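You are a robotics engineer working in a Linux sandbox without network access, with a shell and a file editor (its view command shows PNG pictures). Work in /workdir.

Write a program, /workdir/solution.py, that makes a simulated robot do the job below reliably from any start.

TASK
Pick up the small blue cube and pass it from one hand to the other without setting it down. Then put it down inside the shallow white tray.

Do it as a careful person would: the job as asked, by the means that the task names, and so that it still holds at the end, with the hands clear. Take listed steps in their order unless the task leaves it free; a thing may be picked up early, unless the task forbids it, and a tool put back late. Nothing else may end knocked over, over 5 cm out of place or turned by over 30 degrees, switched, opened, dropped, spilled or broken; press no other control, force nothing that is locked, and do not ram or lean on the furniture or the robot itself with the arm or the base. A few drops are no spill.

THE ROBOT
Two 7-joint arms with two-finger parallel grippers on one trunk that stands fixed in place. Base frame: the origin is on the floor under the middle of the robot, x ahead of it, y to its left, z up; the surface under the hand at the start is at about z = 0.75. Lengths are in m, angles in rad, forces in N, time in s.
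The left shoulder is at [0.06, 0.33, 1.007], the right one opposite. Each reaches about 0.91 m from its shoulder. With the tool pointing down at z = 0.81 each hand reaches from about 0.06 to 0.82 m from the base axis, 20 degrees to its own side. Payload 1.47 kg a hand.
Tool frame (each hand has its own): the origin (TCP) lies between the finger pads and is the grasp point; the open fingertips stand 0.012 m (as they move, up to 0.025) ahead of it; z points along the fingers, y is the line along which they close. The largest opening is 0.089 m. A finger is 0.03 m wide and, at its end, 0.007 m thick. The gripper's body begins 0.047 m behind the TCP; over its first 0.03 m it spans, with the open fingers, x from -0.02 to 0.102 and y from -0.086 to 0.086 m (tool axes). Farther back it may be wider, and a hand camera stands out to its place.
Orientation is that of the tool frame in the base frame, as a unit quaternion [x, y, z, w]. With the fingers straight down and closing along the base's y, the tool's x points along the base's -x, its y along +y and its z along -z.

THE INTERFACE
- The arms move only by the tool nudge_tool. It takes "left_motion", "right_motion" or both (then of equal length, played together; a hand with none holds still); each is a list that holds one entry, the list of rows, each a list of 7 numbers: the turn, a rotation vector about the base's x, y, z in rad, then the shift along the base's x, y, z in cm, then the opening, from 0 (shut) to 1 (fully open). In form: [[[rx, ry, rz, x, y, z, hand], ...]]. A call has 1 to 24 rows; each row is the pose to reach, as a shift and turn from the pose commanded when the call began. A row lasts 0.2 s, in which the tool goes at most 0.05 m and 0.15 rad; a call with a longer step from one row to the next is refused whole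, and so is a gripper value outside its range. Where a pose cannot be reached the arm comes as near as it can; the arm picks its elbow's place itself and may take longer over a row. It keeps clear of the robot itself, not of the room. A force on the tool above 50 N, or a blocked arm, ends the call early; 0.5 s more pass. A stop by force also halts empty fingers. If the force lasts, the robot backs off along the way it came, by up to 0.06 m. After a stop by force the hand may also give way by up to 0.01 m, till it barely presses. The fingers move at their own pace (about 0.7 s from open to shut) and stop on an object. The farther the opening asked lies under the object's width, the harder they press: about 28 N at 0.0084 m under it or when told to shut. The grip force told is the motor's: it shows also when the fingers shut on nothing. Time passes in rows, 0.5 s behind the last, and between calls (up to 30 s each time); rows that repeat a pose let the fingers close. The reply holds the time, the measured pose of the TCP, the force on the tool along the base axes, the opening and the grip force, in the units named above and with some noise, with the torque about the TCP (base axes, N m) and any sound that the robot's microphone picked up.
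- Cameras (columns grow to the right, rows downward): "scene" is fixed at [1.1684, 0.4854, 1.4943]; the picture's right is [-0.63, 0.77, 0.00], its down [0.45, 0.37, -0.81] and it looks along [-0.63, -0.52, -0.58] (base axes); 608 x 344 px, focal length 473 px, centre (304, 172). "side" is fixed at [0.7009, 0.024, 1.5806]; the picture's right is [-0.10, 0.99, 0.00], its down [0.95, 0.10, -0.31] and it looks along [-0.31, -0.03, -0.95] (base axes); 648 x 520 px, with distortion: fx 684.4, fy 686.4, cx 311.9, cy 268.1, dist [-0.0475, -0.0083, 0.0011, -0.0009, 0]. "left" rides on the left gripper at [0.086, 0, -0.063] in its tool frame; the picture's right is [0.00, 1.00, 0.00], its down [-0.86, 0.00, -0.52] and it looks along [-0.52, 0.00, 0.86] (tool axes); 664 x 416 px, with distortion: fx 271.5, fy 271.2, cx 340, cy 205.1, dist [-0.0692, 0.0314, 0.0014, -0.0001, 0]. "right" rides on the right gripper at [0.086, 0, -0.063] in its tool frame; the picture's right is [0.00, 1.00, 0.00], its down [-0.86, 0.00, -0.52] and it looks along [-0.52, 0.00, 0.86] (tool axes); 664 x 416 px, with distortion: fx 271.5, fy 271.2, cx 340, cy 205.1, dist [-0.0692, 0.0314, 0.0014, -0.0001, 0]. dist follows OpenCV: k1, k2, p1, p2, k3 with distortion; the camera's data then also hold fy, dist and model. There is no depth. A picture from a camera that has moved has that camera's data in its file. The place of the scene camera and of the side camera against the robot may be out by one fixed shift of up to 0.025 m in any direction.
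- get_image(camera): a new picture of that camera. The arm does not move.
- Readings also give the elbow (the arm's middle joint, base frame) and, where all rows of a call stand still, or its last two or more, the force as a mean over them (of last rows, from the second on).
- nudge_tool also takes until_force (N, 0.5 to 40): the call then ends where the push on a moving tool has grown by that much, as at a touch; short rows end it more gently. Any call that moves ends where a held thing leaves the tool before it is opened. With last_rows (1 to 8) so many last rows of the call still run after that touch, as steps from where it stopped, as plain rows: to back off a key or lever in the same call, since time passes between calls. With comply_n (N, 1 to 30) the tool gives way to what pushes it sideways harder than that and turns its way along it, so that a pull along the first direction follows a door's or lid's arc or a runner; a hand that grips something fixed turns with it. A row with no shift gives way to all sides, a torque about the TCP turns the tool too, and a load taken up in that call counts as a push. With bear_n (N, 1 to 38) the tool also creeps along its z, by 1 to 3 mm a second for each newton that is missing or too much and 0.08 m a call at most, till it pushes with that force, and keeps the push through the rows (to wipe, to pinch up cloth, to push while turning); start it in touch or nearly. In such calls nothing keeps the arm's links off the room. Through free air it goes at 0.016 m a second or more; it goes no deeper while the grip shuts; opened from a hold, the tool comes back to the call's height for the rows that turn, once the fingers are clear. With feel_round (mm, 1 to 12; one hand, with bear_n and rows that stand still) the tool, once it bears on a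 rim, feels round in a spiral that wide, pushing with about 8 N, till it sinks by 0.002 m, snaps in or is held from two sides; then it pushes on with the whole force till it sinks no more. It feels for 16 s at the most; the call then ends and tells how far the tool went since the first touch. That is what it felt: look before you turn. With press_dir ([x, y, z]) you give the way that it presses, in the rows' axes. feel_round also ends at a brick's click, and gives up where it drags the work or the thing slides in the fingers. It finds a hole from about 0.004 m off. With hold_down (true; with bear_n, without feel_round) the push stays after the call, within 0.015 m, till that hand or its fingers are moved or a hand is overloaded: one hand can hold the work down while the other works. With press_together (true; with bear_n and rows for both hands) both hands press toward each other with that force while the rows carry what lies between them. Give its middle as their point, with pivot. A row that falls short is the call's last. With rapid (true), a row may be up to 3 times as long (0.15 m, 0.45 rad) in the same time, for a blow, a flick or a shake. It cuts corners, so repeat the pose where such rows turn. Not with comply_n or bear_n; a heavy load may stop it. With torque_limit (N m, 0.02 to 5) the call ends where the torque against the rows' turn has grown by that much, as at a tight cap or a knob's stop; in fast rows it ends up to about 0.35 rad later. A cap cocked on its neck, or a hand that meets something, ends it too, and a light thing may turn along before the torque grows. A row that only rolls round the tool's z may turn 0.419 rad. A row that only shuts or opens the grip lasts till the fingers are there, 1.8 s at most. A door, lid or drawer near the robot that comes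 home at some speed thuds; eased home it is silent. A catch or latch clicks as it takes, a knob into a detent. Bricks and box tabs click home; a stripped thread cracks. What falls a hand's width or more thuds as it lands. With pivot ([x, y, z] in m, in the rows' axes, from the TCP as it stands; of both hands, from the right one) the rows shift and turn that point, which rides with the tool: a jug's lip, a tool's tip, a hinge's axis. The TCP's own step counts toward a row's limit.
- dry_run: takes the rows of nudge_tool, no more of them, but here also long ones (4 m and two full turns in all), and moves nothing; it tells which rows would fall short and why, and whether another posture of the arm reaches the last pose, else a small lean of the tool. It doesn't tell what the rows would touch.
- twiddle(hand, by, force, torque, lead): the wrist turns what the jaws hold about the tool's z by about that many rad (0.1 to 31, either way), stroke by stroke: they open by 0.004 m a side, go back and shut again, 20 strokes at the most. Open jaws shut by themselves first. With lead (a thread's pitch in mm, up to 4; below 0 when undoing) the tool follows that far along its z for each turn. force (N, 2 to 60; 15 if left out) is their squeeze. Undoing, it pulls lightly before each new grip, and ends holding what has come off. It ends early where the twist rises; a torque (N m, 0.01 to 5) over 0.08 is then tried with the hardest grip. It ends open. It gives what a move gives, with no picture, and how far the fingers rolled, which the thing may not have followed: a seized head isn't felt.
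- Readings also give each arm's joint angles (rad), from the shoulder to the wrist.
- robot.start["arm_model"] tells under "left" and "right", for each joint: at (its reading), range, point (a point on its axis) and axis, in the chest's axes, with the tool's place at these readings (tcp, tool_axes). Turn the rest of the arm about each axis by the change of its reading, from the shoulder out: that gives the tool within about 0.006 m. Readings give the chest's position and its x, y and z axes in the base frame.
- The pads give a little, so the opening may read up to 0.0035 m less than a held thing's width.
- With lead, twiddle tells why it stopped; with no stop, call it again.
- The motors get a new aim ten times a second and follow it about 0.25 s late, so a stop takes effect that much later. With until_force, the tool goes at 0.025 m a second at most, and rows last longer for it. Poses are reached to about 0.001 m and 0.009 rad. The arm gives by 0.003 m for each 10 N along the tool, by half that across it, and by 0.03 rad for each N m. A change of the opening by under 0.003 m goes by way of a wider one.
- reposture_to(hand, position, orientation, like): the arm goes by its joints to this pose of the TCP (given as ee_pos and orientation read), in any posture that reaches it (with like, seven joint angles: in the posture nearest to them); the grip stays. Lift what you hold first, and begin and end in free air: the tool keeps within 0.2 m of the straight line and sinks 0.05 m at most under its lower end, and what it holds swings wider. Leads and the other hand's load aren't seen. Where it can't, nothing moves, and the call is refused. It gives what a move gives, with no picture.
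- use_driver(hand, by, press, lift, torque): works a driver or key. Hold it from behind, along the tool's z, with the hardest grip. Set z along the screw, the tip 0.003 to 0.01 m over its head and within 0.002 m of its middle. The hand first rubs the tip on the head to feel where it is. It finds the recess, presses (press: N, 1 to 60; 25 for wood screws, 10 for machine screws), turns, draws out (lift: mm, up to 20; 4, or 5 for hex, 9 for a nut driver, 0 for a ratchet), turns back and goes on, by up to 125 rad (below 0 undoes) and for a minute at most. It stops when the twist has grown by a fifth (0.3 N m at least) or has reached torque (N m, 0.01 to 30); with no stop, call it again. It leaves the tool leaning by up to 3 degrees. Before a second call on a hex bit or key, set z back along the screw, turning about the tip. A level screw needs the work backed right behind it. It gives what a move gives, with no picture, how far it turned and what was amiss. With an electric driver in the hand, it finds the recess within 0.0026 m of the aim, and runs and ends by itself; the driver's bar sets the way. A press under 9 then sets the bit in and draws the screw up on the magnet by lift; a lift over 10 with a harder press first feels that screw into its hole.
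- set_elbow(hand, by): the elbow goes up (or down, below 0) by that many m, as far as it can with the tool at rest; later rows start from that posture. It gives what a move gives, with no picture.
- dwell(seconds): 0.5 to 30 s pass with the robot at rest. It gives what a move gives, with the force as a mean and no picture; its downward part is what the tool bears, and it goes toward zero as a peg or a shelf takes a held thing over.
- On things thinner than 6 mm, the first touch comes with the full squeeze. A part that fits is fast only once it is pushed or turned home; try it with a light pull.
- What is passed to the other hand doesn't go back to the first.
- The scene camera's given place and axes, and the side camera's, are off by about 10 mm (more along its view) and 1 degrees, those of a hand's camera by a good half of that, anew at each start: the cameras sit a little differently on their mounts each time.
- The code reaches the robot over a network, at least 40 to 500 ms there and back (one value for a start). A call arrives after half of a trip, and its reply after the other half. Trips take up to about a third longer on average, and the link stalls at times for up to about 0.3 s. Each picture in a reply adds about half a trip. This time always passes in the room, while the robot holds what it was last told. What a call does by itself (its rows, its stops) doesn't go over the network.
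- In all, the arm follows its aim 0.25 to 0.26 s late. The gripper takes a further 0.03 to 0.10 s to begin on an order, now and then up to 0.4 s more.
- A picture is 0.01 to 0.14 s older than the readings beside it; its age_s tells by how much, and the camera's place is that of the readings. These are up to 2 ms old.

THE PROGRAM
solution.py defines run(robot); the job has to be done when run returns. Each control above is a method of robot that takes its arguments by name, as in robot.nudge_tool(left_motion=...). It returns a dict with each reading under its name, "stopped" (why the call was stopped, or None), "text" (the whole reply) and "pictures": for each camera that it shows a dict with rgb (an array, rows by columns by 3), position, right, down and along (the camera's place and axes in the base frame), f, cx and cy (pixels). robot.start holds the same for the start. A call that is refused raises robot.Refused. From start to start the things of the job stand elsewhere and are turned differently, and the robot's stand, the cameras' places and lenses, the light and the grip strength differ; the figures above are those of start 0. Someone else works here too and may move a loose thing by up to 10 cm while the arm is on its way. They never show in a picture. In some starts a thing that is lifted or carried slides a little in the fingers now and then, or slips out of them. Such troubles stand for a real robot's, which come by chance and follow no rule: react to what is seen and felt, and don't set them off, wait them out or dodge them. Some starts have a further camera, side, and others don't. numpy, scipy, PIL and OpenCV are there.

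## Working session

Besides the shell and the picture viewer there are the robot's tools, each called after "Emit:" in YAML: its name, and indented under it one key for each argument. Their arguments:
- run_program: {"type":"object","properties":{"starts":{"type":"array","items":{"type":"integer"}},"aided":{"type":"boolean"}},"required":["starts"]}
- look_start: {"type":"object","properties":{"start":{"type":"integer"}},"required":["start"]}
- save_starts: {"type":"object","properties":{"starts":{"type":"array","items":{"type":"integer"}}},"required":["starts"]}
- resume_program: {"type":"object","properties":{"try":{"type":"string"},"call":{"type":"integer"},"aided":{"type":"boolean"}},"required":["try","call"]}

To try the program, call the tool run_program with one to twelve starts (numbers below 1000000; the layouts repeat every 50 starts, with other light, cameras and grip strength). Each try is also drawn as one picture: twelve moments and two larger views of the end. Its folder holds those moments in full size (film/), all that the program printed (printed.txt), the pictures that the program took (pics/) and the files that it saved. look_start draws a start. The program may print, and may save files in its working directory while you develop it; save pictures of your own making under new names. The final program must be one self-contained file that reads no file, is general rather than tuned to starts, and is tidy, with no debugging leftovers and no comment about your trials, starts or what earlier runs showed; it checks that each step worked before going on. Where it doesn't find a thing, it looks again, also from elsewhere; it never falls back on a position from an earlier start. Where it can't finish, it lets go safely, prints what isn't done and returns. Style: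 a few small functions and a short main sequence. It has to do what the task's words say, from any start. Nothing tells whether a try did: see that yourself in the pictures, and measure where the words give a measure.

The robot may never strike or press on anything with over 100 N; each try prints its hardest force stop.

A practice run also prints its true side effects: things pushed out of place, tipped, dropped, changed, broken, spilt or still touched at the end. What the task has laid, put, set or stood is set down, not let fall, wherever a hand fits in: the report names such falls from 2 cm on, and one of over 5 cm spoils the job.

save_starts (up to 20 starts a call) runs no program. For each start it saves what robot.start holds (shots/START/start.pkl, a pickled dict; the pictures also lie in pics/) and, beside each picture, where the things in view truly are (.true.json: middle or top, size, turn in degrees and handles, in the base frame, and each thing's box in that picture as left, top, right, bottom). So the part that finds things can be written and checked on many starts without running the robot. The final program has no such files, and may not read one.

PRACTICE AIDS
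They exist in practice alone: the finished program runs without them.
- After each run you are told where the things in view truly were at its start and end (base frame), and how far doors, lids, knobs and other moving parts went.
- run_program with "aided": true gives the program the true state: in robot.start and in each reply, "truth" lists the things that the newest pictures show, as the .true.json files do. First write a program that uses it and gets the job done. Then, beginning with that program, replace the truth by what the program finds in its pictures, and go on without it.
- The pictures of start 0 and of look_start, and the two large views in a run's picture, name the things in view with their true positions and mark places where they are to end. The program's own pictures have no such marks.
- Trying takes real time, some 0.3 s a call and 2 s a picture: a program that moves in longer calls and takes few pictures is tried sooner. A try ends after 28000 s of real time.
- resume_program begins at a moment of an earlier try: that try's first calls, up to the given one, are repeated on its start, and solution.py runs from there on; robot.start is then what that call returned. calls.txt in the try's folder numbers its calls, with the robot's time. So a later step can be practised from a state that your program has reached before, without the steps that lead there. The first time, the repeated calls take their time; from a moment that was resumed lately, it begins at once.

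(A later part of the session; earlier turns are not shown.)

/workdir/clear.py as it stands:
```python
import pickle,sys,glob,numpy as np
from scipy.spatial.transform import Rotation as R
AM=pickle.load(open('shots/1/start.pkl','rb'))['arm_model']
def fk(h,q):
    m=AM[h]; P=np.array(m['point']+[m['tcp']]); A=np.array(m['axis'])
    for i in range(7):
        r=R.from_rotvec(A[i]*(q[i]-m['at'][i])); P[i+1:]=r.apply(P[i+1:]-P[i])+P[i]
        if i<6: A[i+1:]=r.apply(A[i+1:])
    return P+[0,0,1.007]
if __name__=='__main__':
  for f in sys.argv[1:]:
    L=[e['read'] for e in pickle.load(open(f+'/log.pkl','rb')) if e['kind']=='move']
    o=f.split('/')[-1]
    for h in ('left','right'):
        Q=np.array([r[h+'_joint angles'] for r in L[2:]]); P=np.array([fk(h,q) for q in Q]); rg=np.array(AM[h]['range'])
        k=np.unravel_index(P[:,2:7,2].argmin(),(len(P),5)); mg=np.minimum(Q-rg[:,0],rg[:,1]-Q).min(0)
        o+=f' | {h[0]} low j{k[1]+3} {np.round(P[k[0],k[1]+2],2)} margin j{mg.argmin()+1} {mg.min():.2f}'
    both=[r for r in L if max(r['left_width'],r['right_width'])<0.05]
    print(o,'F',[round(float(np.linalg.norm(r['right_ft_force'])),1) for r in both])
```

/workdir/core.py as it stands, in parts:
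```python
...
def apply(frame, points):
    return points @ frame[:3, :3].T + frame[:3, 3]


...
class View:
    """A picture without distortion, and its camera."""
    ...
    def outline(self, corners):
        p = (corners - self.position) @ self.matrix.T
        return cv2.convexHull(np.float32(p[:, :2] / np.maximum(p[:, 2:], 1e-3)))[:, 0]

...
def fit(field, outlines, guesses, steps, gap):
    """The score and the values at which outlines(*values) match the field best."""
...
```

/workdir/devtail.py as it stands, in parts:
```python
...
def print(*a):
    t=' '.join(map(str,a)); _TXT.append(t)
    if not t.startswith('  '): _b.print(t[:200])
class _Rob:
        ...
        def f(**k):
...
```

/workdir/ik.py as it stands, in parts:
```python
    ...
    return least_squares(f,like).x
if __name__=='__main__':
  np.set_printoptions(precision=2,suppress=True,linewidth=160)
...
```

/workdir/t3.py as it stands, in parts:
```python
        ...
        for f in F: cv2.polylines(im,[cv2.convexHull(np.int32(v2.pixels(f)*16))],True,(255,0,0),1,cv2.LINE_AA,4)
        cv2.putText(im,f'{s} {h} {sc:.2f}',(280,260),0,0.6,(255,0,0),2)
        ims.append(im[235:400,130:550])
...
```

```bash
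cd /workdir && cat core.py && cat devtail.py mk.sh
```

```text
"""Pick up the blue cube, pass it to the other hand and set it down in the white tray.

Poses are 4 x 4 matrices in the base frame. Like the tool's, a thing's z axis points down.
"""
import itertools
from collections import namedtuple

import cv2
import numpy as np
from scipy.ndimage import map_coordinates
from scipy.optimize import minimize
from scipy.spatial.transform import Rotation

TABLE_Z = 0.75
FLOOR_Z = TABLE_Z + 0.002      # top of a mat or of the tray's floor
SHOULDER = np.array([0.06, 0.33])
REACH = 0.93
HOME = (0.54, 0.33, 0.94)      # of the left hand; the right one's places are mirrored
HOME_JOINTS = [0.0, 0.0, 0.0, 2.3, 0.0, 0.6, 0.0]
LOOKOUTS = ((0.64, 0.12, 0.98), (0.46, 0.10, 0.98), (0.60, 0.40, 0.98))
WAYPOINT = (0.56, 0.16, 0.92)  # passing here upright keeps the giver's elbow up
MEETING = (0.50, 0.02, 0.92)   # where the cube changes hands
GRIP_OFFSET = 0.014            # TCP this far short of the cube's middle: room for the other hand
RIM_GRIP_OFFSET = 0.023        # the same, with the fingertips above the tray's rim
TRIES = 6


class Failed(Exception):
    """A step did not work."""


# ---------------------------------------------------------------- geometry

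def pose(position=(0, 0, 0), turn=(0, 0, 0)):
    matrix = np.eye(4)
    matrix[:3, :3] = Rotation.from_rotvec(turn).as_matrix()
    matrix[:3, 3] = position
    return matrix


def upright(x, y, z, heading=0):
    """The pose with z down and x (a tool's camera side) along the heading."""
    return pose((x, y, z), (0, 0, heading)) @ pose(turn=(np.pi, 0, 0))


def leaned(frame, degrees):
    """Turned about the closing axis, with z going towards the camera side."""
    return frame @ pose(turn=(0, np.radians(degrees), 0))


def backed_off(frame, distance):
    return frame @ pose((0, 0, -distance))


def raised(frame, height):
    return pose((0, 0, height)) @ frame


def apply(frame, points):
    return points @ frame[:3, :3].T + frame[:3, 3]


def difference(start, goal):
    """The turn and the shift, in base axes, that lead from one pose to another."""
    return Rotation.from_matrix(goal[:3, :3] @ start[:3, :3].T).as_rotvec(), goal[:3, 3] - start[:3, 3]


def is_near(a, b, distance, angle):
    turn, shift = difference(a, b)
    return np.linalg.norm(shift) < distance and np.linalg.norm(turn) < angle


def quarter_turns(frame, direction):
    """The frame's four quarter turns about its z, first the one whose x is most along the direction."""
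    turns = [frame @ pose(turn=(0, 0, k * np.pi / 2)) for k in range(4)]
    return sorted(turns, key=lambda turned: -turned[:2, 0] @ direction[:2])


# ---------------------------------------------------------------- vision

def ramp(value, zero, one):
    return np.clip((value - zero) / (one - zero), 0, 1)


def cube_blue(rgb):
    """0 to 1 for each pixel: the cube's blue is paler and less green than that of the mats."""
    r, g, b = rgb.transpose(2, 0, 1)
    pale, hue = r / (b + 1), (b - g) / np.maximum(b - r, 1)
    return ramp(hue + 0.8 * pale, 0.34, 0.52) * ramp(pale, 0.7, 0.5) * ramp(hue, 0.6, 0.48) * ramp(b - r, 5, 20)


def colourless(rgb):
    return ramp(np.ptp(rgb, axis=2) / (rgb.max(2) + 20), 0.42, 0.15)


def white(rgb):
    return colourless(rgb) * ramp(rgb.max(2), 50, 100)


Thing = namedtuple("Thing", "name size colour rest_z least_score")
CUBE = Thing("cube", (0.04, 0.04, 0.04), cube_blue, FLOOR_Z + 0.02, 0.55)
TRAY = Thing("tray", (0.11, 0.15, 0.02), white, TABLE_Z + 0.01, 0.7)
UNIT_BOX = np.array(list(itertools.product((-0.5, 0.5), repeat=3)))
FINGERTIP = np.array([(side * x, y, z) for side in (-1, 1) for y in (0.0452, 0.0525)
                      for x, z in ((0.012, 0.012), (0.015, 0.009), (0.015, -0.02))])


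class View:
    """A picture without distortion, and its camera."""

    def __init__(self, picture, shift=0):
        self.position = np.add(picture["position"], shift)
        lens = np.array([[picture["f"], 0, picture["cx"]],
                         [0, picture.get("fy", picture["f"]), picture["cy"]], [0, 0, 1]])
        self.matrix = lens @ [picture["right"], picture["down"], picture["along"]]
        self.rgb = cv2.undistort(np.float32(picture["rgb"]), lens, np.float64(picture.get("dist", [0] * 5)))

    def outline(self, corners):
        p = (corners - self.position) @ self.matrix.T
        return cv2.convexHull(np.float32(p[:, :2] / np.maximum(p[:, 2:], 1e-3)))[:, 0]

    def point(self, pixel, z):
        ray = np.linalg.solve(self.matrix, [*pixel, 1])
        return self.position + ray * (z - self.position[2]) / min(ray[2], -1e-3)


def contrast(field, outline, gap):
    """How much higher the field is just inside the outline than just outside (1 at best)."""
    edges = np.roll(outline, -1, 0) - outline
    lengths = np.linalg.norm(edges, axis=1)
    inward = edges[:, ::-1] * [-1, 1] / lengths[:, None]
    points = outline + np.linspace(0.05, 0.95, 10)[:, None, None] * edges
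    offsets = np.array([1, 0.5, -0.5, -1])[:, None, None, None] * gap * inward
    values = map_coordinates(field, (points + offsets).T[::-1], order=1, mode="nearest")
    return (values @ [0.5, 0.5, -0.5, -0.5]).mean(1) @ lengths / lengths.sum()


def fit(field, outlines, guesses, steps, gap):
    """The score and the values at which outlines(*values) match the field best."""
    def misfit(values, gap):
        return -np.mean([contrast(field, outline, gap) for outline in outlines(*values)])

    def improve(values, gap, scale):
        simplex = values + np.vstack([np.zeros(len(steps)), scale * np.diag(steps)])
        return minimize(misfit, simplex[0], (gap,), "Nelder-Mead",
                        options=dict(initial_simplex=simplex, xatol=1e-2, fatol=1e-3))

    rough = min((improve(guess, gap, 1) for guess in guesses), key=lambda result: result.fun)
    fine = improve(rough.x, max(1.5, gap / 3), 0.3).x
    return -misfit(fine, max(2.5, gap / 2)), fine


def fit_thing(view, field, thing, guess, turns):
    """The score and the pose of the thing, shifted and turned in the plane of a guessed pose."""
    def placed(x, y, turn):
        return guess @ pose((x, y, 0), (0, 0, turn))

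    def outlines(*values):
        return [view.outline(apply(placed(*values), UNIT_BOX * thing.size))]

    gap = min(16, 0.2 * np.sqrt(cv2.contourArea(outlines(0, 0, 0)[0])))
    score, values = fit(field, outlines, [(0, 0, turn) for turn in turns], (0.008, 0.008, 0.25), gap)
    return score, placed(*values)


def detect(view, thing):
    """The pose of the thing, resting anywhere in reach, or None."""
    field = thing.colour(view.rgb)
    mask = cv2.morphologyEx(np.uint8(cv2.GaussianBlur(field, (0, 0), 1) > 0.55), cv2.MORPH_OPEN, np.ones((5, 5)))
    _, _, stats, middles = cv2.connectedComponentsWithStats(mask)
    best_score, best = thing.least_score, None
    for area, middle in zip(stats[1:, cv2.CC_STAT_AREA], middles[1:]):
        position = view.point(middle, thing.rest_z)
        expected = cv2.contourArea(view.outline(position + UNIT_BOX * thing.size))
        if 0.3 * expected < area < 2.5 * expected and np.linalg.norm(abs(position[:2]) - SHOULDER) < REACH:
            score, found = fit_thing(view, field, thing, upright(*position), np.arange(6) * np.pi / 6)
            if score > best_score:
                best_score, best = score, found
    return best


def track(view, thing, expected):
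    """The pose of the thing close to an expected pose, where it may be partly hidden."""
    score, found = fit_thing(view, thing.colour(view.rgb), thing, expected, (0, -0.4, 0.4))
    if score < 0.35:
        raise Failed(f"the {thing.name} is not where it was expected")
    return found


def is_inside(cube, tray, margin):
    """Whether the cube's middle is at least the margin inside the tray's outer edge."""
    return np.all(abs(apply(np.linalg.inv(tray), cube[:3, 3])[:2]) < np.array(TRAY.size[:2]) / 2 - margin)


# ---------------------------------------------------------------- one hand

class Hand:
    def __init__(self, robot, name, readings):
        self.robot, self.name, self.readings = robot, name, readings
        self.mirror = np.array([1, 1 if name == "left" else -1, 1])
        self.home = leaned(upright(*HOME * self.mirror), 15)
        self.opening = 1.0
        self.camera_shift = np.zeros(3)   # the camera's mounting error, in tool axes
        self.grasp = np.eye(4)            # the tool's pose in the frame of the held cube

    @property
    def pose(self):
        turn = Rotation.from_quat(self.readings[self.name + "_orientation"]).as_rotvec()
        return pose(self.readings[self.name + "_ee_pos"], turn)

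    @property
    def holding(self):
        return self.opening == 0 and 0.033 < self.readings[self.name + "_width"] < 0.06

    def motion(self, steps):
        rows = [[*map(float, turn), *map(float, 100 * shift), self.opening] for turn, shift in steps]
        return {self.name + "_motion": [rows]}

    def can_reach(self, *goals):
        reply = self.robot.dry_run(**self.motion([difference(self.pose, goal) for goal in goals]))
        return "fall short" not in reply["text"]

    def travel(self, goal, step=0.03, **guard):
        """Go straight towards the goal; returns why the hand was stopped, or None."""
        for _ in range(4):
            turn, shift = difference(self.pose, goal)
            count = int(max(np.linalg.norm(shift) / step, np.linalg.norm(turn) / 0.12)) + 1
            steps = [(turn * k / count, shift * k / count) for k in range(1, min(count, 24) + 1)]
            self.readings.update(self.robot.nudge_tool(**self.motion(steps), **guard))
            if self.readings["stopped"] or count <= 24:
                break
        return self.readings["stopped"]

    def move(self, goal, gently=False):
        """Go to the goal; gently, a light touch ends the move."""
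        stopped = self.travel(goal, 0.005, until_force=6) if gently else self.travel(goal)
        if stopped:
            raise Failed(f"the {self.name} hand was stopped: {stopped}")
        if not is_near(self.pose, goal, 0.008, 0.05):
            raise Failed(f"the {self.name} hand did not reach its goal")

    def set_opening(self, opening):
        self.opening = opening
        self.readings.update(self.robot.nudge_tool(**self.motion([(np.zeros(3), np.zeros(3))])))

    def check_hold(self):
        if not self.holding:
            raise Failed(f"the cube is not in the {self.name} hand")

    def take(self, cube):
        """Shut the fingers on the cube, which stands at the given pose."""
        self.set_opening(0.0)
        self.check_hold()
        self.grasp = np.linalg.inv(cube) @ self.pose
        self.grasp[1, 3] = 0   # the pads centre the cube

    def view(self, camera=None):
        """A new picture of the hand's own camera, or of the fixed camera named."""
        picture = self.robot.get_image(camera=camera or self.name)["pictures"][camera or self.name]
        return View(picture, 0 if camera else self.pose[:3, :3] @ self.camera_shift)

    def calibrate(self):
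        """Find the camera's mounting error from where it shows the open fingertips."""
        view, tool = self.view(), self.pose

        def outlines(*shift):
            return [view.outline(apply(tool, FINGERTIP * [1, side, 1] - shift)) for side in (-1, 1)]

        guesses = 0.005 * np.array([(0, 0, 0), (1, 0, 0), (-1, 0, 0), (0, 1, 0), (0, -1, 0)])
        score, shift = fit(colourless(view.rgb), outlines, guesses, (0.005,) * 3, 16)
        if score > 0.4:
            self.camera_shift = shift

    def reset_posture(self):
        """Go home by the joints: elbow up, camera on the far side, wrist in the middle of its range."""
        self.readings.update(self.robot.reposture_to(
            hand=self.name, position=self.home[:3, 3].tolist(),
            orientation=Rotation.from_matrix(self.home[:3, :3]).as_quat().tolist(), like=HOME_JOINTS))

    def withdraw(self):
        """Back away and go home, with the fingers open unless they hold the cube."""
        if self.opening == 0 and not self.holding:
            self.set_opening(1.0)
        if not is_near(self.pose, self.home, 0.02, 0.1):
            self.travel(backed_off(self.pose, 0.08), 0.02)
            self.travel(self.home)
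        if self.opening < 1 and not self.holding:
            self.set_opening(1.0)


# ---------------------------------------------------------------- the steps

def search(hand, thing):
    """Look with the hand's camera and the fixed ones, from here and then from other places."""
    cameras = [None] + [name for name in ("side", "scene") if name in hand.robot.start["pictures"]]
    for lookout in (None, *LOOKOUTS):
        if lookout:
            hand.move(leaned(upright(*lookout * hand.mirror), 30))
        for camera in cameras:
            found = detect(hand.view(camera), thing)
            if found is not None:
                return found
    raise Failed(f"the {thing.name} was not found")


def plan(hand, target, grasp, leans):
    """The quarter turn of the target and the first lean at which the hand reaches it, with some to spare."""
    outward = (target[:3, 3] - [*SHOULDER, 0] * hand.mirror) * [1, 1, 0]
    outward /= np.linalg.norm(outward)
    choices = [turned for turned in quarter_turns(target, outward) if turned[:3, 0] @ outward > 0.5]
    for lean, turned in itertools.product(leans, choices):
        tool = leaned(turned, lean) @ grasp
        if hand.can_reach(backed_off(tool, 0.135), pose(0.015 * outward) @ tool):
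            return turned, lean
    raise Failed(f"the {hand.name} hand does not reach {target[:2, 3].round(2)}")


def pick_up(hand, tray):
    """Hover over the cube till it is seen where it was expected, then take it by its upper part."""
    cube = search(hand, CUBE)
    for _ in range(TRIES):
        by_tray = is_inside(cube, tray, -0.05)
        grasp = pose((0, 0, -RIM_GRIP_OFFSET if by_tray else -GRIP_OFFSET))
        planned, lean = plan(hand, cube, grasp, (0, 15, 30) if by_tray else (30, 40, 15, 50))
        hand.move(backed_off(leaned(planned, lean) @ grasp, 0.08))
        cube = quarter_turns(search(hand, CUBE), planned[:3, 0])[0]
        if is_near(cube, planned, 0.01, 0.15):
            break
    else:
        raise Failed("the cube does not stay in one place")
    hand.move(leaned(cube, lean) @ grasp, gently=True)
    seen = track(hand.view(), CUBE, cube)
    if not is_near(seen, cube, 0.008, 0.2):
        raise Failed("the cube has moved")
    hand.take(seen)
    hand.move(raised(backed_off(hand.pose, 0.04), 0.05))
    hand.check_hold()


def offer(giver):
    """Hold the cube out sideways; returns its pose, with x pointing from its free end to the giver."""
    side = giver.mirror[1]
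    lean = np.arctan2(giver.grasp[0, 2], giver.grasp[2, 2])   # the two hands share it
    sideways = pose(MEETING * giver.mirror, (0, 0, -side * lean / 2)) @ pose(turn=(-side * np.pi / 2, 0, 0))
    giver.move(upright(*WAYPOINT * giver.mirror))
    giver.move(sideways @ upright(0, 0, 0) @ giver.grasp)
    giver.check_hold()
    return upright(*(giver.pose @ np.linalg.inv(giver.grasp))[:3, 3], side * (np.pi - lean) / 2)


def pass_cube(giver, taker, tray):
    """The hands meet face to face; the taker grips the two sides that the giver leaves free."""
    if not giver.holding:
        pick_up(giver, tray)
    cube = offer(giver)
    taker.move(backed_off(leaned(cube, 90), 0.15))
    for distance in (0.07, GRIP_OFFSET):
        taker.move(backed_off(leaned(cube, 90), distance), gently=distance < 0.05)
        cube = track(taker.view(), CUBE, cube)
    taker.move(backed_off(leaned(cube, 90), GRIP_OFFSET), gently=True)
    giver.check_hold()
    taker.take(leaned(cube, 90))
    giver.set_opening(1.0)
    taker.check_hold()


def set_down(hand, depth):
    """Lower the cube, by the depth at most, till it touches; then let go and rise."""
    touched = hand.travel(raised(hand.pose, -depth), 0.002, until_force=3)
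    hand.check_hold()
    if not touched:
        raise Failed("the cube did not touch down")
    hand.set_opening(0.7)
    hand.move(backed_off(hand.pose, 0.11))
    hand.set_opening(1.0)


def put_in_tray(hand, tray):
    """Hover over the tray till it is seen where it was expected, set the cube down and look at it."""
    if not hand.holding:
        tray = search(hand, TRAY)
        pick_up(hand, tray)
    for _ in range(TRIES):
        spot, lean = plan(hand, raised(tray, CUBE.rest_z - TRAY.rest_z), hand.grasp, (0, 10, 20, 30))
        tool = leaned(spot, lean) @ hand.grasp
        hand.move(backed_off(tool, 0.135))
        planned, tray = tray, search(hand, TRAY)
        if is_near(quarter_turns(tray, planned[:3, 0])[0], planned, 0.008, 0.15):
            break
    else:
        raise Failed("the tray does not stay in one place")
    hand.move(raised(tool, 0.035))
    if not is_inside(spot, track(hand.view(), TRAY, tray), 0.04):
        raise Failed("the tray has moved")
    set_down(hand, 0.046)
    if not is_inside(search(hand, CUBE), search(hand, TRAY), 0.02):
        raise Failed("the cube is not inside the tray")


def attempt(hands, step, *arguments):
    """Do a step; where it fails, draw the hands back and begin it again."""
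    for _ in range(TRIES):
        try:
            return step(*arguments)
        except Failed as problem:
            print(f"{step.__name__}: {problem}")
            for hand in hands:
                hand.withdraw()
                hand.reset_posture()
    raise Failed(f"{step.__name__} did not work in {TRIES} tries")


def let_go(hand):
    """Set a cube that is still held down on the table under the hand's home."""
    try:
        hand.withdraw()
        if hand.holding:
            hand.move(upright(*hand.home[:2, 3], CUBE.rest_z + 0.05) @ hand.grasp, gently=True)
            set_down(hand, 0.07)
    except (Failed, hand.robot.Refused) as problem:
        print(f"While letting go: {problem}")


def run(robot):
    readings = dict(robot.start)
    left, right = Hand(robot, "left", readings), Hand(robot, "right", readings)
    to_do = "the cube was neither passed nor put in the tray"
    try:
        for hand in (right, left):
            hand.reset_posture()
            hand.calibrate()
        tray, cube = attempt([right], search, right, TRAY), attempt([left], search, left, CUBE)
        giver, taker = (left, right) if cube[1, 3] > tray[1, 3] else (right, left)
        taker.withdraw()
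        attempt([taker, giver], pass_cube, giver, taker, tray)
        to_do = "the cube was passed, but not put in the tray"
        giver.withdraw()
        attempt([taker], put_in_tray, taker, tray)
        print("Done: the cube was passed and stands in the tray.")
    except (Failed, robot.Refused) as problem:
        print(f"Not done: {to_do} ({problem}).")
        for hand in (right, left):
            let_go(hand)


# ======== development wrapper ========
import pickle as _pk, time as _time
_LOG=[]; _TR={}
import builtins as _b
_TXT=[]
def print(*a):
    t=' '.join(map(str,a)); _TXT.append(t)
    if not t.startswith('  '): _b.print(t[:200])
class _Rob:
    def __init__(s,r): s.r=r; s.start=r.start; s.Refused=r.Refused; s.last=r.start; s.note(r.start)
    def note(s,o):
        for t in o.get('truth',[]):
            if t['name']=='small blue cube': _TR['cube']=t
            if t['name']=='cube tray' and 'top' in t: _TR['tray']=dict(t,centre=t['top'])
    def __getattr__(s,n):
        def f(**k):
            o=getattr(s.r,n)(**k); s.note(o)
            if n=='get_image':
                _LOG.append(dict(kind='pic',cam=k['camera'],pic=o['pictures'][k['camera']],truth=dict(_TR),read={a:b for a,b in s.last.items() if a not in('pictures','truth','text','arm_model')}))
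            elif n=='dry_run':
                if 'every' not in o['text']: print('   dry',o['text'][:110])
            else:
                s.last=o
                _LOG.append(dict(kind='move',read={a:b for a,b in o.items() if a not in('pictures','truth','text')}))
                h='left' if 'left_motion' in k or k.get('hand')=='left' else 'right'
                print(f"   t{o['t']} {n[:5]} {h[0]} {o[h+'_ee_pos']} w{o[h+'_width']} F{o[h+'_ft_force']} q{np.round(o[h+'_joint angles'],1).tolist()}",(o['stopped'] or '')[:110])
            return o
        return f
def _show(tag,thing,m,score=None):
    if m is None: print('  ',tag,thing.name,None); return
    s=f'   {tag} {thing.name} {np.round(m[:3,3],4)} h{np.degrees(np.arctan2(m[1,0],m[0,0])):.0f}'
    if thing.name in _TR:
        t=_TR[thing.name]; s+=f" ERR {np.round((m[:3,3]-t['centre'])*1e3,1)} {(np.degrees(np.arctan2(m[1,0],m[0,0]))-t['yaw']+45)%90-45:.0f} tilt {t.get('tilt')}"
    print(s,_LOG[-1].get('cam'),'' if score is None else f'score {score:.2f}')
_ft=fit_thing
def fit_thing(view,field,thing,position,headings):
    sc,m=_ft(view,field,thing,position,headings)
    if sc>0.5 or len(headings)==3 or thing is CUBE: _show('fit' if len(headings)>3 else 'track',thing,m,sc)
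    _LOG[-1].setdefault('fits',[]).append((thing.name,np.array(position),list(headings),sc,m,view.position)); return sc,m
_cal=Hand.calibrate
def _c(s):
    _cal(s); print('   calib',s.name,np.round(s.camera_shift*1e3,1)); _LOG[-1]['calib']=s.camera_shift
Hand.calibrate=_c
_run=run
def run(robot):
    t=_time.process_time()
    try: _run(_Rob(robot))
    finally:
        print('cpu',round(_time.process_time()-t,1))
        _pk.dump(_LOG,open('log.pkl','wb'))
        open('trace.txt','w').write('\n'.join(_TXT)+'\n')
#!/bin/bash
cd /workdir; cat core.py devtail.py > solution.py; python3 -m py_compile solution.py
```

```bash
cd /workdir && python3 clear.py runs/006_* ; cat runs/006_start8/trace.txt; ls runs/006_start8
```

```text
006_start11 | l low j7 [0.64 0.12 0.91] margin j4 0.65 | r low j7 [ 0.42 -0.27  0.92] margin j7 0.30 F [2.0]
006_start14 | l low j7 [0.75 0.07 0.91] margin j4 0.66 | r low j7 [ 0.46 -0.14  0.92] margin j7 0.31 F [1.1]
006_start4 | l low j7 [0.66 0.13 0.91] margin j4 0.65 | r low j7 [ 0.44 -0.19  0.92] margin j7 0.29 F [1.6]
006_start5 | l low j7 [0.53 0.25 0.91] margin j4 0.64 | r low j7 [ 0.44 -0.19  0.92] margin j7 0.31 F [0.9]
006_start6 | l low j7 [0.56 0.21 0.91] margin j4 0.65 | r low j7 [ 0.42 -0.27  0.92] margin j7 0.31 F [1.6]
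006_start7 | l low j7 [0.61 0.05 0.91] margin j4 0.66 | r low j7 [ 0.46 -0.13  0.92] margin j7 0.30 F [1.4]
006_start8 | l low j7 [0.56 0.27 0.91] margin j4 0.63 | r low j7 [ 0.44 -0.19  0.92] margin j7 0.31 F [1.6]
006_start9 | l low j7 [0.63 0.08 0.91] margin j4 0.65 | r low j7 [ 0.45 -0.13  0.92] margin j7 0.31 F [1.8]
   t3.9 repos r [0.5397, -0.3299, 0.9399] w0.0889 F[0.2, -1.5, -1.2] q[0.0, -0.1, -0.0, 2.3, -0.0, 0.7, 0.0] 
   calib right [ 4.4  2.5 -4. ]
   t8.8 repos l [0.5401, 0.3304, 0.9399] w0.0888 F[-0.4, -1.0, -0.6] q[0.1, -0.1, -0.1, 2.3, -0.0, 0.7, 0.0] 
   calib left [1.9 5.5 3.8]
   fit tray [ 0.6225 -0.0842  0.76  ] h179 ERR [2.5 5.8 8. ] 3 tilt None right score 0.51
   fit tray [ 0.6036 -0.0835  0.76  ] h-179 ERR [-16.4   6.5   8. ] 5 tilt None side score 0.96
   fit cube [0.6376 0.2717 0.772 ] h-96 ERR [-3.4  1.7  0. ] -3 tilt 0 left score 0.92
   fit cube [0.6376 0.2716 0.772 ] h-6 ERR [-3.4  1.6  0. ] -3 tilt 0 left score 0.94
   t15.6 nudge l [0.5911, 0.2775, 0.8547] w0.0888 F[1.0, -0.6, -0.5] q[0.1, 0.2, -0.0, 2.4, 0.1, 0.0, -0.0] 
   fit cube [0.639  0.2709 0.772 ] h-93 ERR [-2.   0.9  0. ] -0 tilt 0 left score 1.00
   t20.6 nudge l [0.6318, 0.27, 0.7833] w0.0888 F[-0.7, 0.1, -0.3] q[0.2, 0.5, -0.1, 2.3, 0.1, -0.1, 0.0] 
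   track cube [0.6409 0.2702 0.772 ] h-3 ERR [-0.1  0.2  0. ] 0 tilt 0 left score 0.99
   t23.0 nudge l [0.6317, 0.2698, 0.7838] w0.0402 F[0.3, 0.1, -0.1] q[0.2, 0.5, -0.1, 2.3, 0.1, -0.1, 0.0] 
   t24.8 nudge l [0.6112, 0.271, 0.8664] w0.0402 F[0.0, -0.6, -0.1] q[0.2, 0.2, -0.1, 2.3, -0.1, 0.1, 0.1] 
   t26.7 nudge l [0.5632, 0.1604, 0.922] w0.0402 F[1.0, -0.1, -0.4] q[0.4, 0.2, -0.1, 1.9, 0.0, 1.0, 0.3] 
   t30.3 nudge l [0.4931, 0.0326, 0.9206] w0.0402 F[0.0, 0.3, -0.5] q[0.1, 0.3, 0.1, 2.4, 2.0, 1.4, -1.2] 
   t34.3 nudge r [0.4607, -0.1267, 0.9202] w0.0889 F[-0.1, -0.2, 0.1] q[0.5, 0.3, -0.6, 2.6, 1.8, 1.6, -2.7] 
   t35.9 nudge r [0.4809, -0.0472, 0.9185] w0.0889 F[-0.5, 0.2, 0.5] q[0.6, 0.3, -0.4, 2.5, 2.0, 1.5, -2.7] 
   track cube [0.5    0.0067 0.9206] h76 ERR [ 0.  -2.3  0.6] 27 tilt 90 right score 0.75
   t39.2 nudge r [0.495, -0.0082, 0.9224] w0.0889 F[0.6, -0.8, 0.7] q[0.7, 0.3, -0.4, 2.4, 2.1, 1.5, -2.7] 
   track cube [0.5    0.0075 0.9206] h77 ERR [ 0.  -1.5  0.6] 28 tilt 90 right score 0.77
   t41.1 nudge r [0.4975, -0.0061, 0.9205] w0.0889 F[-0.1, -1.1, -0.5] q[0.7, 0.4, -0.4, 2.4, 2.1, 1.5, -2.7] 
   t43.2 nudge r [0.4972, -0.006, 0.9206] w0.0401 F[-1.5, 0.6, -0.3] q[0.7, 0.4, -0.4, 2.4, 2.1, 1.5, -2.7] 
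   t44.7 nudge l [0.493, 0.032, 0.9202] w0.0889 F[-0.3, -0.3, 0.3] q[0.1, 0.3, 0.1, 2.4, 2.0, 1.4, -1.2] 
   t46.3 nudge l [0.4682, 0.1118, 0.9188] w0.0889 F[0.7, -0.7, -0.4] q[-0.0, 0.2, -0.0, 2.5, 1.8, 1.5, -1.2] 
   t50.1 nudge l [0.5423, 0.3284, 0.9415] w0.0889 F[-0.5, -0.3, -0.1] q[-0.1, -0.1, 0.1, 2.3, 0.0, 0.7, -0.0] 
   t54.8 nudge r [0.605, -0.084, 0.9204] w0.0401 F[-0.3, -0.4, 0.7] q[1.0, 0.6, -0.7, 1.5, 0.4, 1.2, 0.2] 
   fit tray [ 0.62   -0.1005  0.76  ] h179 ERR [ -0.  -10.5   8. ] 3 tilt None right score 0.56
   fit tray [ 0.5885 -0.0914  0.76  ] h-0 ERR [-31.5  -1.4   8. ] 4 tilt None scene score 0.74
   t59.9 nudge r [0.5891, -0.0905, 0.9217] w0.0401 F[-1.2, 0.4, 0.0] q[1.0, 0.5, -0.7, 1.6, 0.4, 1.1, 0.2] 
   fit tray [ 0.6208 -0.0893  0.76  ] h-1 ERR [0.8 0.7 8. ] 3 tilt None right score 0.81
   t63.0 nudge r [0.6199, -0.0894, 0.9219] w0.0401 F[0.8, 0.1, -0.3] q[0.9, 0.6, -0.7, 1.4, 0.4, 1.2, 0.2] 
   fit tray [ 0.6194 -0.1005  0.76  ] h-1 ERR [ -0.6 -10.5   8. ] 3 tilt None right score 0.51
   fit tray [ 0.6023 -0.0832  0.76  ] h-1 ERR [-17.7   6.8   8. ] 3 tilt None side score 0.65
   fit tray [ 0.5978 -0.09    0.76  ] h173 ERR [-22.2  -0.    8. ] -3 tilt None scene score 0.60
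   t68.8 nudge r [0.6409, -0.1199, 0.9778] w0.0401 F[0.1, 0.1, 0.2] q[1.3, 0.3, -0.9, 2.0, 0.1, 0.5, 0.3] 
   fit tray [ 0.6036 -0.0832  0.76  ] h-179 ERR [-16.4   6.8   8. ] 5 tilt None side score 0.95
   t72.9 nudge r [0.6041, -0.0805, 0.9223] w0.0401 F[0.0, -0.3, -0.3] q[0.9, 0.6, -0.7, 1.5, 0.4, 1.2, 0.2] 
   fit tray [ 0.6202 -0.0889  0.76  ] h-1 ERR [0.2 1.1 8. ] 3 tilt None right score 0.81
   t76.0 nudge r [0.6205, -0.0887, 0.9225] w0.0401 F[-0.6, -0.3, -0.6] q[0.9, 0.6, -0.7, 1.5, 0.4, 1.2, 0.2] 
   fit tray [ 0.6196 -0.0892  0.76  ] h-1 ERR [-0.4  0.8  8. ] 3 tilt None right score 0.78
   t79.0 nudge r [0.6223, -0.0903, 0.8186] w0.0401 F[-0.3, 0.3, -0.6] q[0.9, 0.7, -0.6, 1.6, 0.5, 1.0, 0.1] 
   track tray [ 0.6181 -0.0898  0.76  ] h-0 ERR [-1.9  0.2  8. ] 4 tilt None right score 0.71
   t84.1 nudge r [0.6209, -0.0911, 0.7895] w0.0401 F[1.0, -0.1, 1.0] q[0.9, 0.8, -0.6, 1.6, 0.5, 0.9, 0.1] stopped in row 18 (right hand): the force on the tool changed by as much as was asked; the commanded pose now 
   t85.5 nudge r [0.6209, -0.0911, 0.7895] w0.062 F[0.0, 0.6, -0.2] q[0.9, 0.8, -0.6, 1.6, 0.5, 0.9, 0.1] 
   t87.2 nudge r [0.6196, -0.0942, 0.9004] w0.062 F[0.5, -0.7, -0.2] q[0.9, 0.6, -0.7, 1.5, 0.4, 1.2, 0.2] 
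   t88.6 nudge r [0.6198, -0.094, 0.9006] w0.0888 F[0.2, -0.1, 0.3] q[0.9, 0.6, -0.7, 1.5, 0.4, 1.2, 0.2] 
   fit cube [ 0.6198 -0.0905  0.772 ] h-1 ERR [-0.2  0.5 -2. ] -0 tilt 180 right score 1.00
   fit tray [ 0.6194 -0.0893  0.76  ] h-0 ERR [-0.6  0.7  8. ] 4 tilt None right score 0.86
Done: the cube was passed and stands in the tray.
cpu 12.1
calls.txt
film
film.png
log.pkl
pics
printed.txt
solution.py
trace.txt
```

```bash
cd /workdir && ls runs/006_start8/pics | head -60; cat > showfit.py <<'EOF'
import pickle,sys,cv2,numpy as np
import core as C
def panel(e,thing=None):
    pic=e['pic']; v=C.View(pic)
    out=[]
    img=np.clip(v.rgb,0,255).astype(np.uint8).copy()
    names=set(f[0] for f in e.get('fits',[])) or {thing or 'tray'}
    th=C.TRAY if 'tray' in names else C.CUBE
    fld=(th.colour(v.rgb)*255).astype(np.uint8); fld=np.dstack([fld]*3).copy()
    for name,pos,heads,sc,m,vp in e.get('fits',[]):
        t=C.TRAY if name=='tray' else C.CUBE
        v.position=vp
        o=v.outline(C.apply(m,C.UNIT_BOX*t.size)).astype(np.int32)
        for im in (img,fld):
            cv2.polylines(im,[o],True,(255,0,0),1); cv2.putText(im,f'{sc:.2f}',tuple(int(a) for a in o.mean(0)),0,0.5,(255,0,255),1)
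    both=np.hstack([img,fld]); s=1100/both.shape[1]
    return cv2.resize(both,None,fx=s,fy=s,interpolation=cv2.INTER_AREA)[:, :1100]
if __name__=='__main__':
    L=[e for e in pickle.load(open(sys.argv[1]+'/log.pkl','rb')) if e['kind']=='pic']
    if len(sys.argv)==2:
        for i,e in enumerate(L): print(i,e['cam'],[(f[0],round(f[3],2)) for f in e.get('fits',[])])
    else:
        ps=[panel(L[int(i)]) for i in sys.argv[2:]]
        w=min(p.shape[1] for p in ps)
        cv2.imwrite('view/fit.png',np.vstack([p[:,:w] for p in ps])[:,:,::-1])
EOF
python3 showfit.py runs/006_start8
```

```text
000_left.json
000_left.png
000_right.json
000_right.png
000_scene.json
000_scene.png
000_side.json
000_side.png
002_right.json
002_right.png
005_left.json
005_left.png
006_right.json
006_right.png
007_side.json
007_side.png
008_left.json
008_left.png
009_left.json
009_left.png
013_left.json
013_left.png
015_left.json
015_left.png
025_right.json
025_right.png
027_right.json
027_right.png
038_right.json
038_right.png
039_side.json
039_side.png
040_scene.json
040_scene.png
043_right.json
043_right.png
047_right.json
047_right.png
048_side.json
048_side.png
049_scene.json
049_scene.png
051_right.json
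051_right.png
052_side.json
052_side.png
056_right.json
056_right.png
059_right.json
059_right.png
062_right.json
062_right.png
068_right.json
068_right.png
069_right.json
069_right.png
0 right []
1 left []
2 right [('tray', np.float64(0.51)), ('tray', np.float64(0.24)), ('tray', np.float64(0.12))]
3 side [('tray', np.float64(0.96)), ('tray', np.float64(0.37))]
4 left [('cube', np.float64(0.92))]
5 left [('cube', np.float64(0.94))]
6 left [('cube', np.float64(1.0))]
7 left [('cube', np.float64(0.99))]
8 right [('cube', np.float64(0.75))]
9 right [('cube', np.float64(0.77))]
10 right [('tray', np.float64(0.56)), ('tray', np.float64(0.32)), ('tray', np.float64(0.35)), ('tray', np.float64(0.49))]
11 side [('tray', np.float64(0.31)), ('tray', np.float64(0.35))]
12 scene [('tray', np.float64(0.4)), ('tray', np.float64(0.26)), ('tray', np.float64(0.74))]
13 right [('tray', np.float64(0.81)), ('tray', np.float64(0.32)), ('tray', np.float64(0.31)), ('tray', np.float64(0.47))]
14 right [('tray', np.float64(0.51)), ('tray', np.float64(0.29)), ('tray', np.float64(0.32)), ('tray', np.float64(0.47))]
15 side [('tray', np.float64(0.65)), ('tray', np.float64(0.31)), ('tray', np.float64(0.33))]
16 scene [('tray', np.float64(0.39)), ('tray', np.float64(0.25)), ('tray', np.float64(0.6))]
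17 right [('tray', np.float64(0.28))]
18 side [('tray', np.float64(0.95)), ('tray', np.float64(0.32))]
19 right [('tray', np.float64(0.81)), ('tray', np.float64(0.32)), ('tray', np.float64(0.31)), ('tray', np.float64(0.48))]
20 right [('tray', np.float64(0.78)), ('tray', np.float64(0.29)), ('tray', np.float64(0.33))]
21 right [('tray', np.float64(0.71))]
22 right [('cube', np.float64(1.0))]
23 right [('tray', np.float64(0.86)), ('tray', np.float64(0.33)), ('tray', np.float64(0.34))]
```

```bash
cd /workdir && python3 showfit.py runs/006_start8 2 10 13 14
```

```text
(no output)
```

View /workdir/view/fit.png

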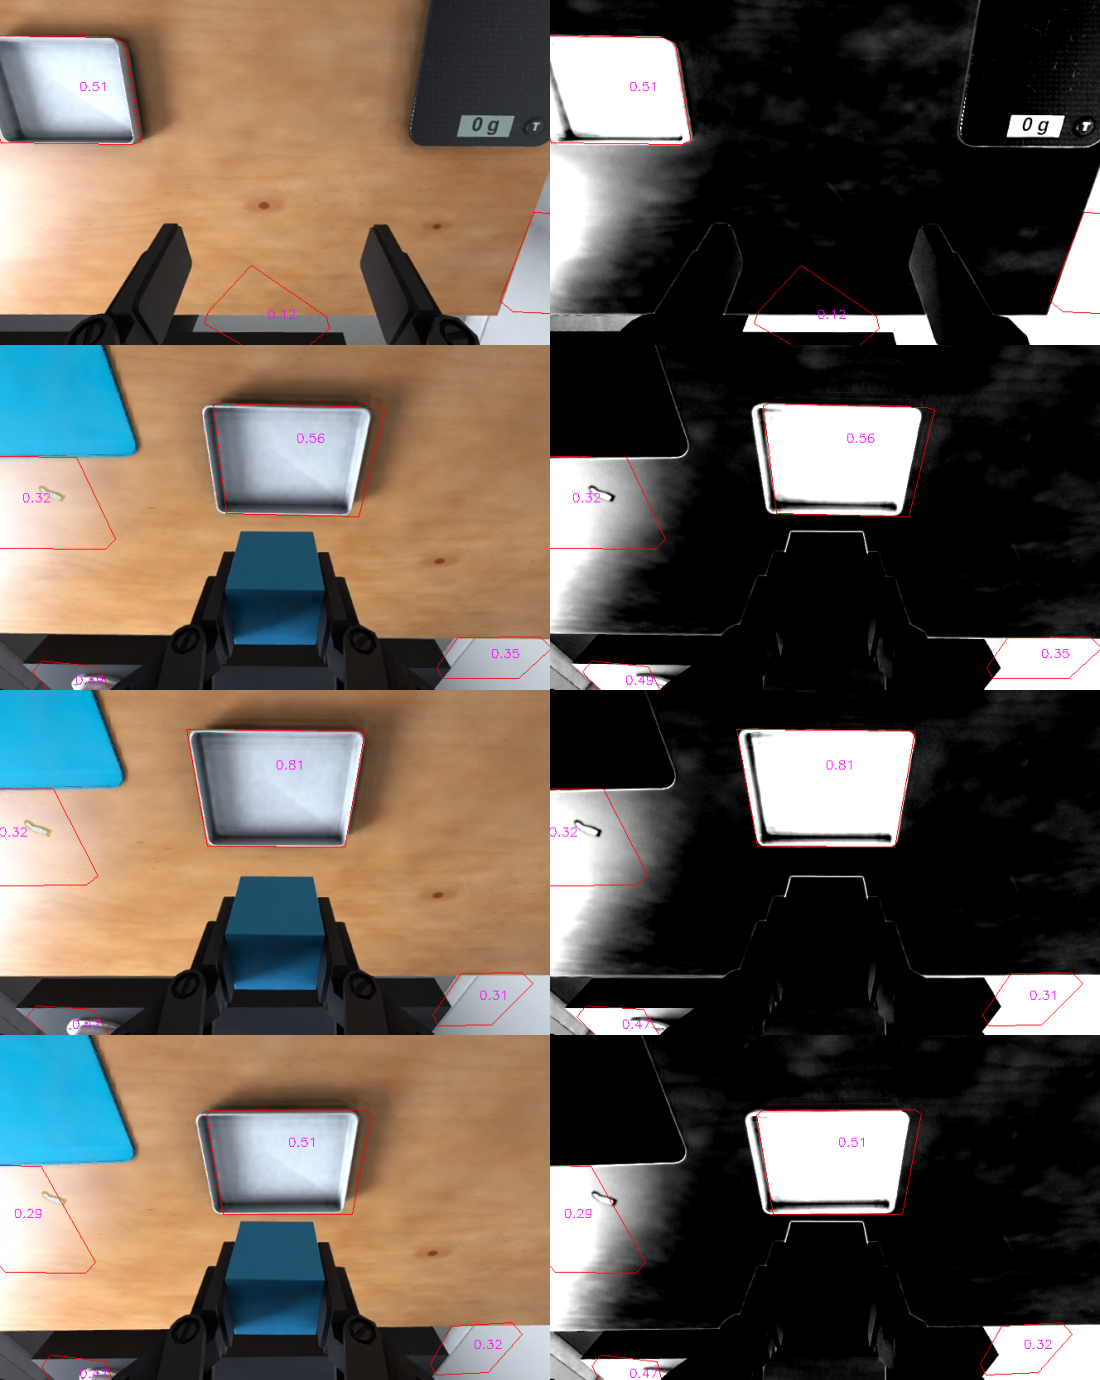

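```bash
cd /workdir && cat data.py; nproc; ls runs; python3 - <<'EOF'
import pickle
L=[e for e in pickle.load(open('runs/006_start8/log.pkl','rb')) if e['kind']=='pic']
print(L[10]['truth'])
import numpy as np
print(L[10]['pic']['rgb'][130,236:275].tolist())
EOF
```

```text
import pickle,json,glob,os,numpy as np
def starts():
    for s in sorted(int(x) for x in os.listdir('shots')):
        d=pickle.load(open(f'shots/{s}/start.pkl','rb'))
        cube=tray=None; boxes={}
        for cam in d['pictures']:
            for t in json.load(open(f'shots/{s}/pics/000_{cam}.true.json'))['things']:
                if t['name']=='small blue cube':
                    cube=t
                    if 'box' in t: boxes[cam,'cube']=t['box']
                if t['name']=='cube tray':
                    tray=t.get('top',t.get('centre'))
                    if 'box' in t: boxes[cam,'tray']=t['box']
        yield s,d,cube,tray,boxes
2
003_start14
004_start0
004_start10
005_start1
005_start10
005_start2
005_start20
005_start3
005_start32
006_start11
006_start14
006_start4
006_start5
006_start6
006_start7
006_start8
006_start9
{'cube': {'name': 'small blue cube', 'centre': [0.604, -0.084, 0.905], 'size': [0.04, 0.04, 0.04], 'yaw': -179.0, 'tilt': 180, 'foot_top_z': [0.885, 0.925]}, 'tray': {'name': 'cube tray', 'top': [0.62, -0.09, 0.752], 'size': [0.132, 0.092], 'yaw': -94.0, 'centre': [0.62, -0.09, 0.752]}}
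[[173, 132, 94], [174, 134, 96], [174, 134, 96], [174, 135, 96], [173, 134, 96], [168, 129, 92], [169, 130, 94], [168, 128, 93], [169, 130, 94], [167, 128, 93], [166, 128, 93], [164, 127, 92], [163, 126, 92], [160, 124, 90], [155, 121, 91], [138, 114, 94], [211, 202, 196], [237, 240, 244], [110, 118, 125], [101, 108, 115], [93, 100, 106], [87, 92, 99], [77, 81, 87], [66, 71, 76], [58, 63, 67], [51, 55, 60], [53, 58, 63], [60, 65, 71], [77, 82, 89], [97, 103, 111], [105, 112, 121], [104, 111, 120], [107, 114, 124], [104, 111, 121], [103, 111, 121], [104, 111, 121], [104, 111, 121], [104, 111, 121], [104, 111, 121]]
```

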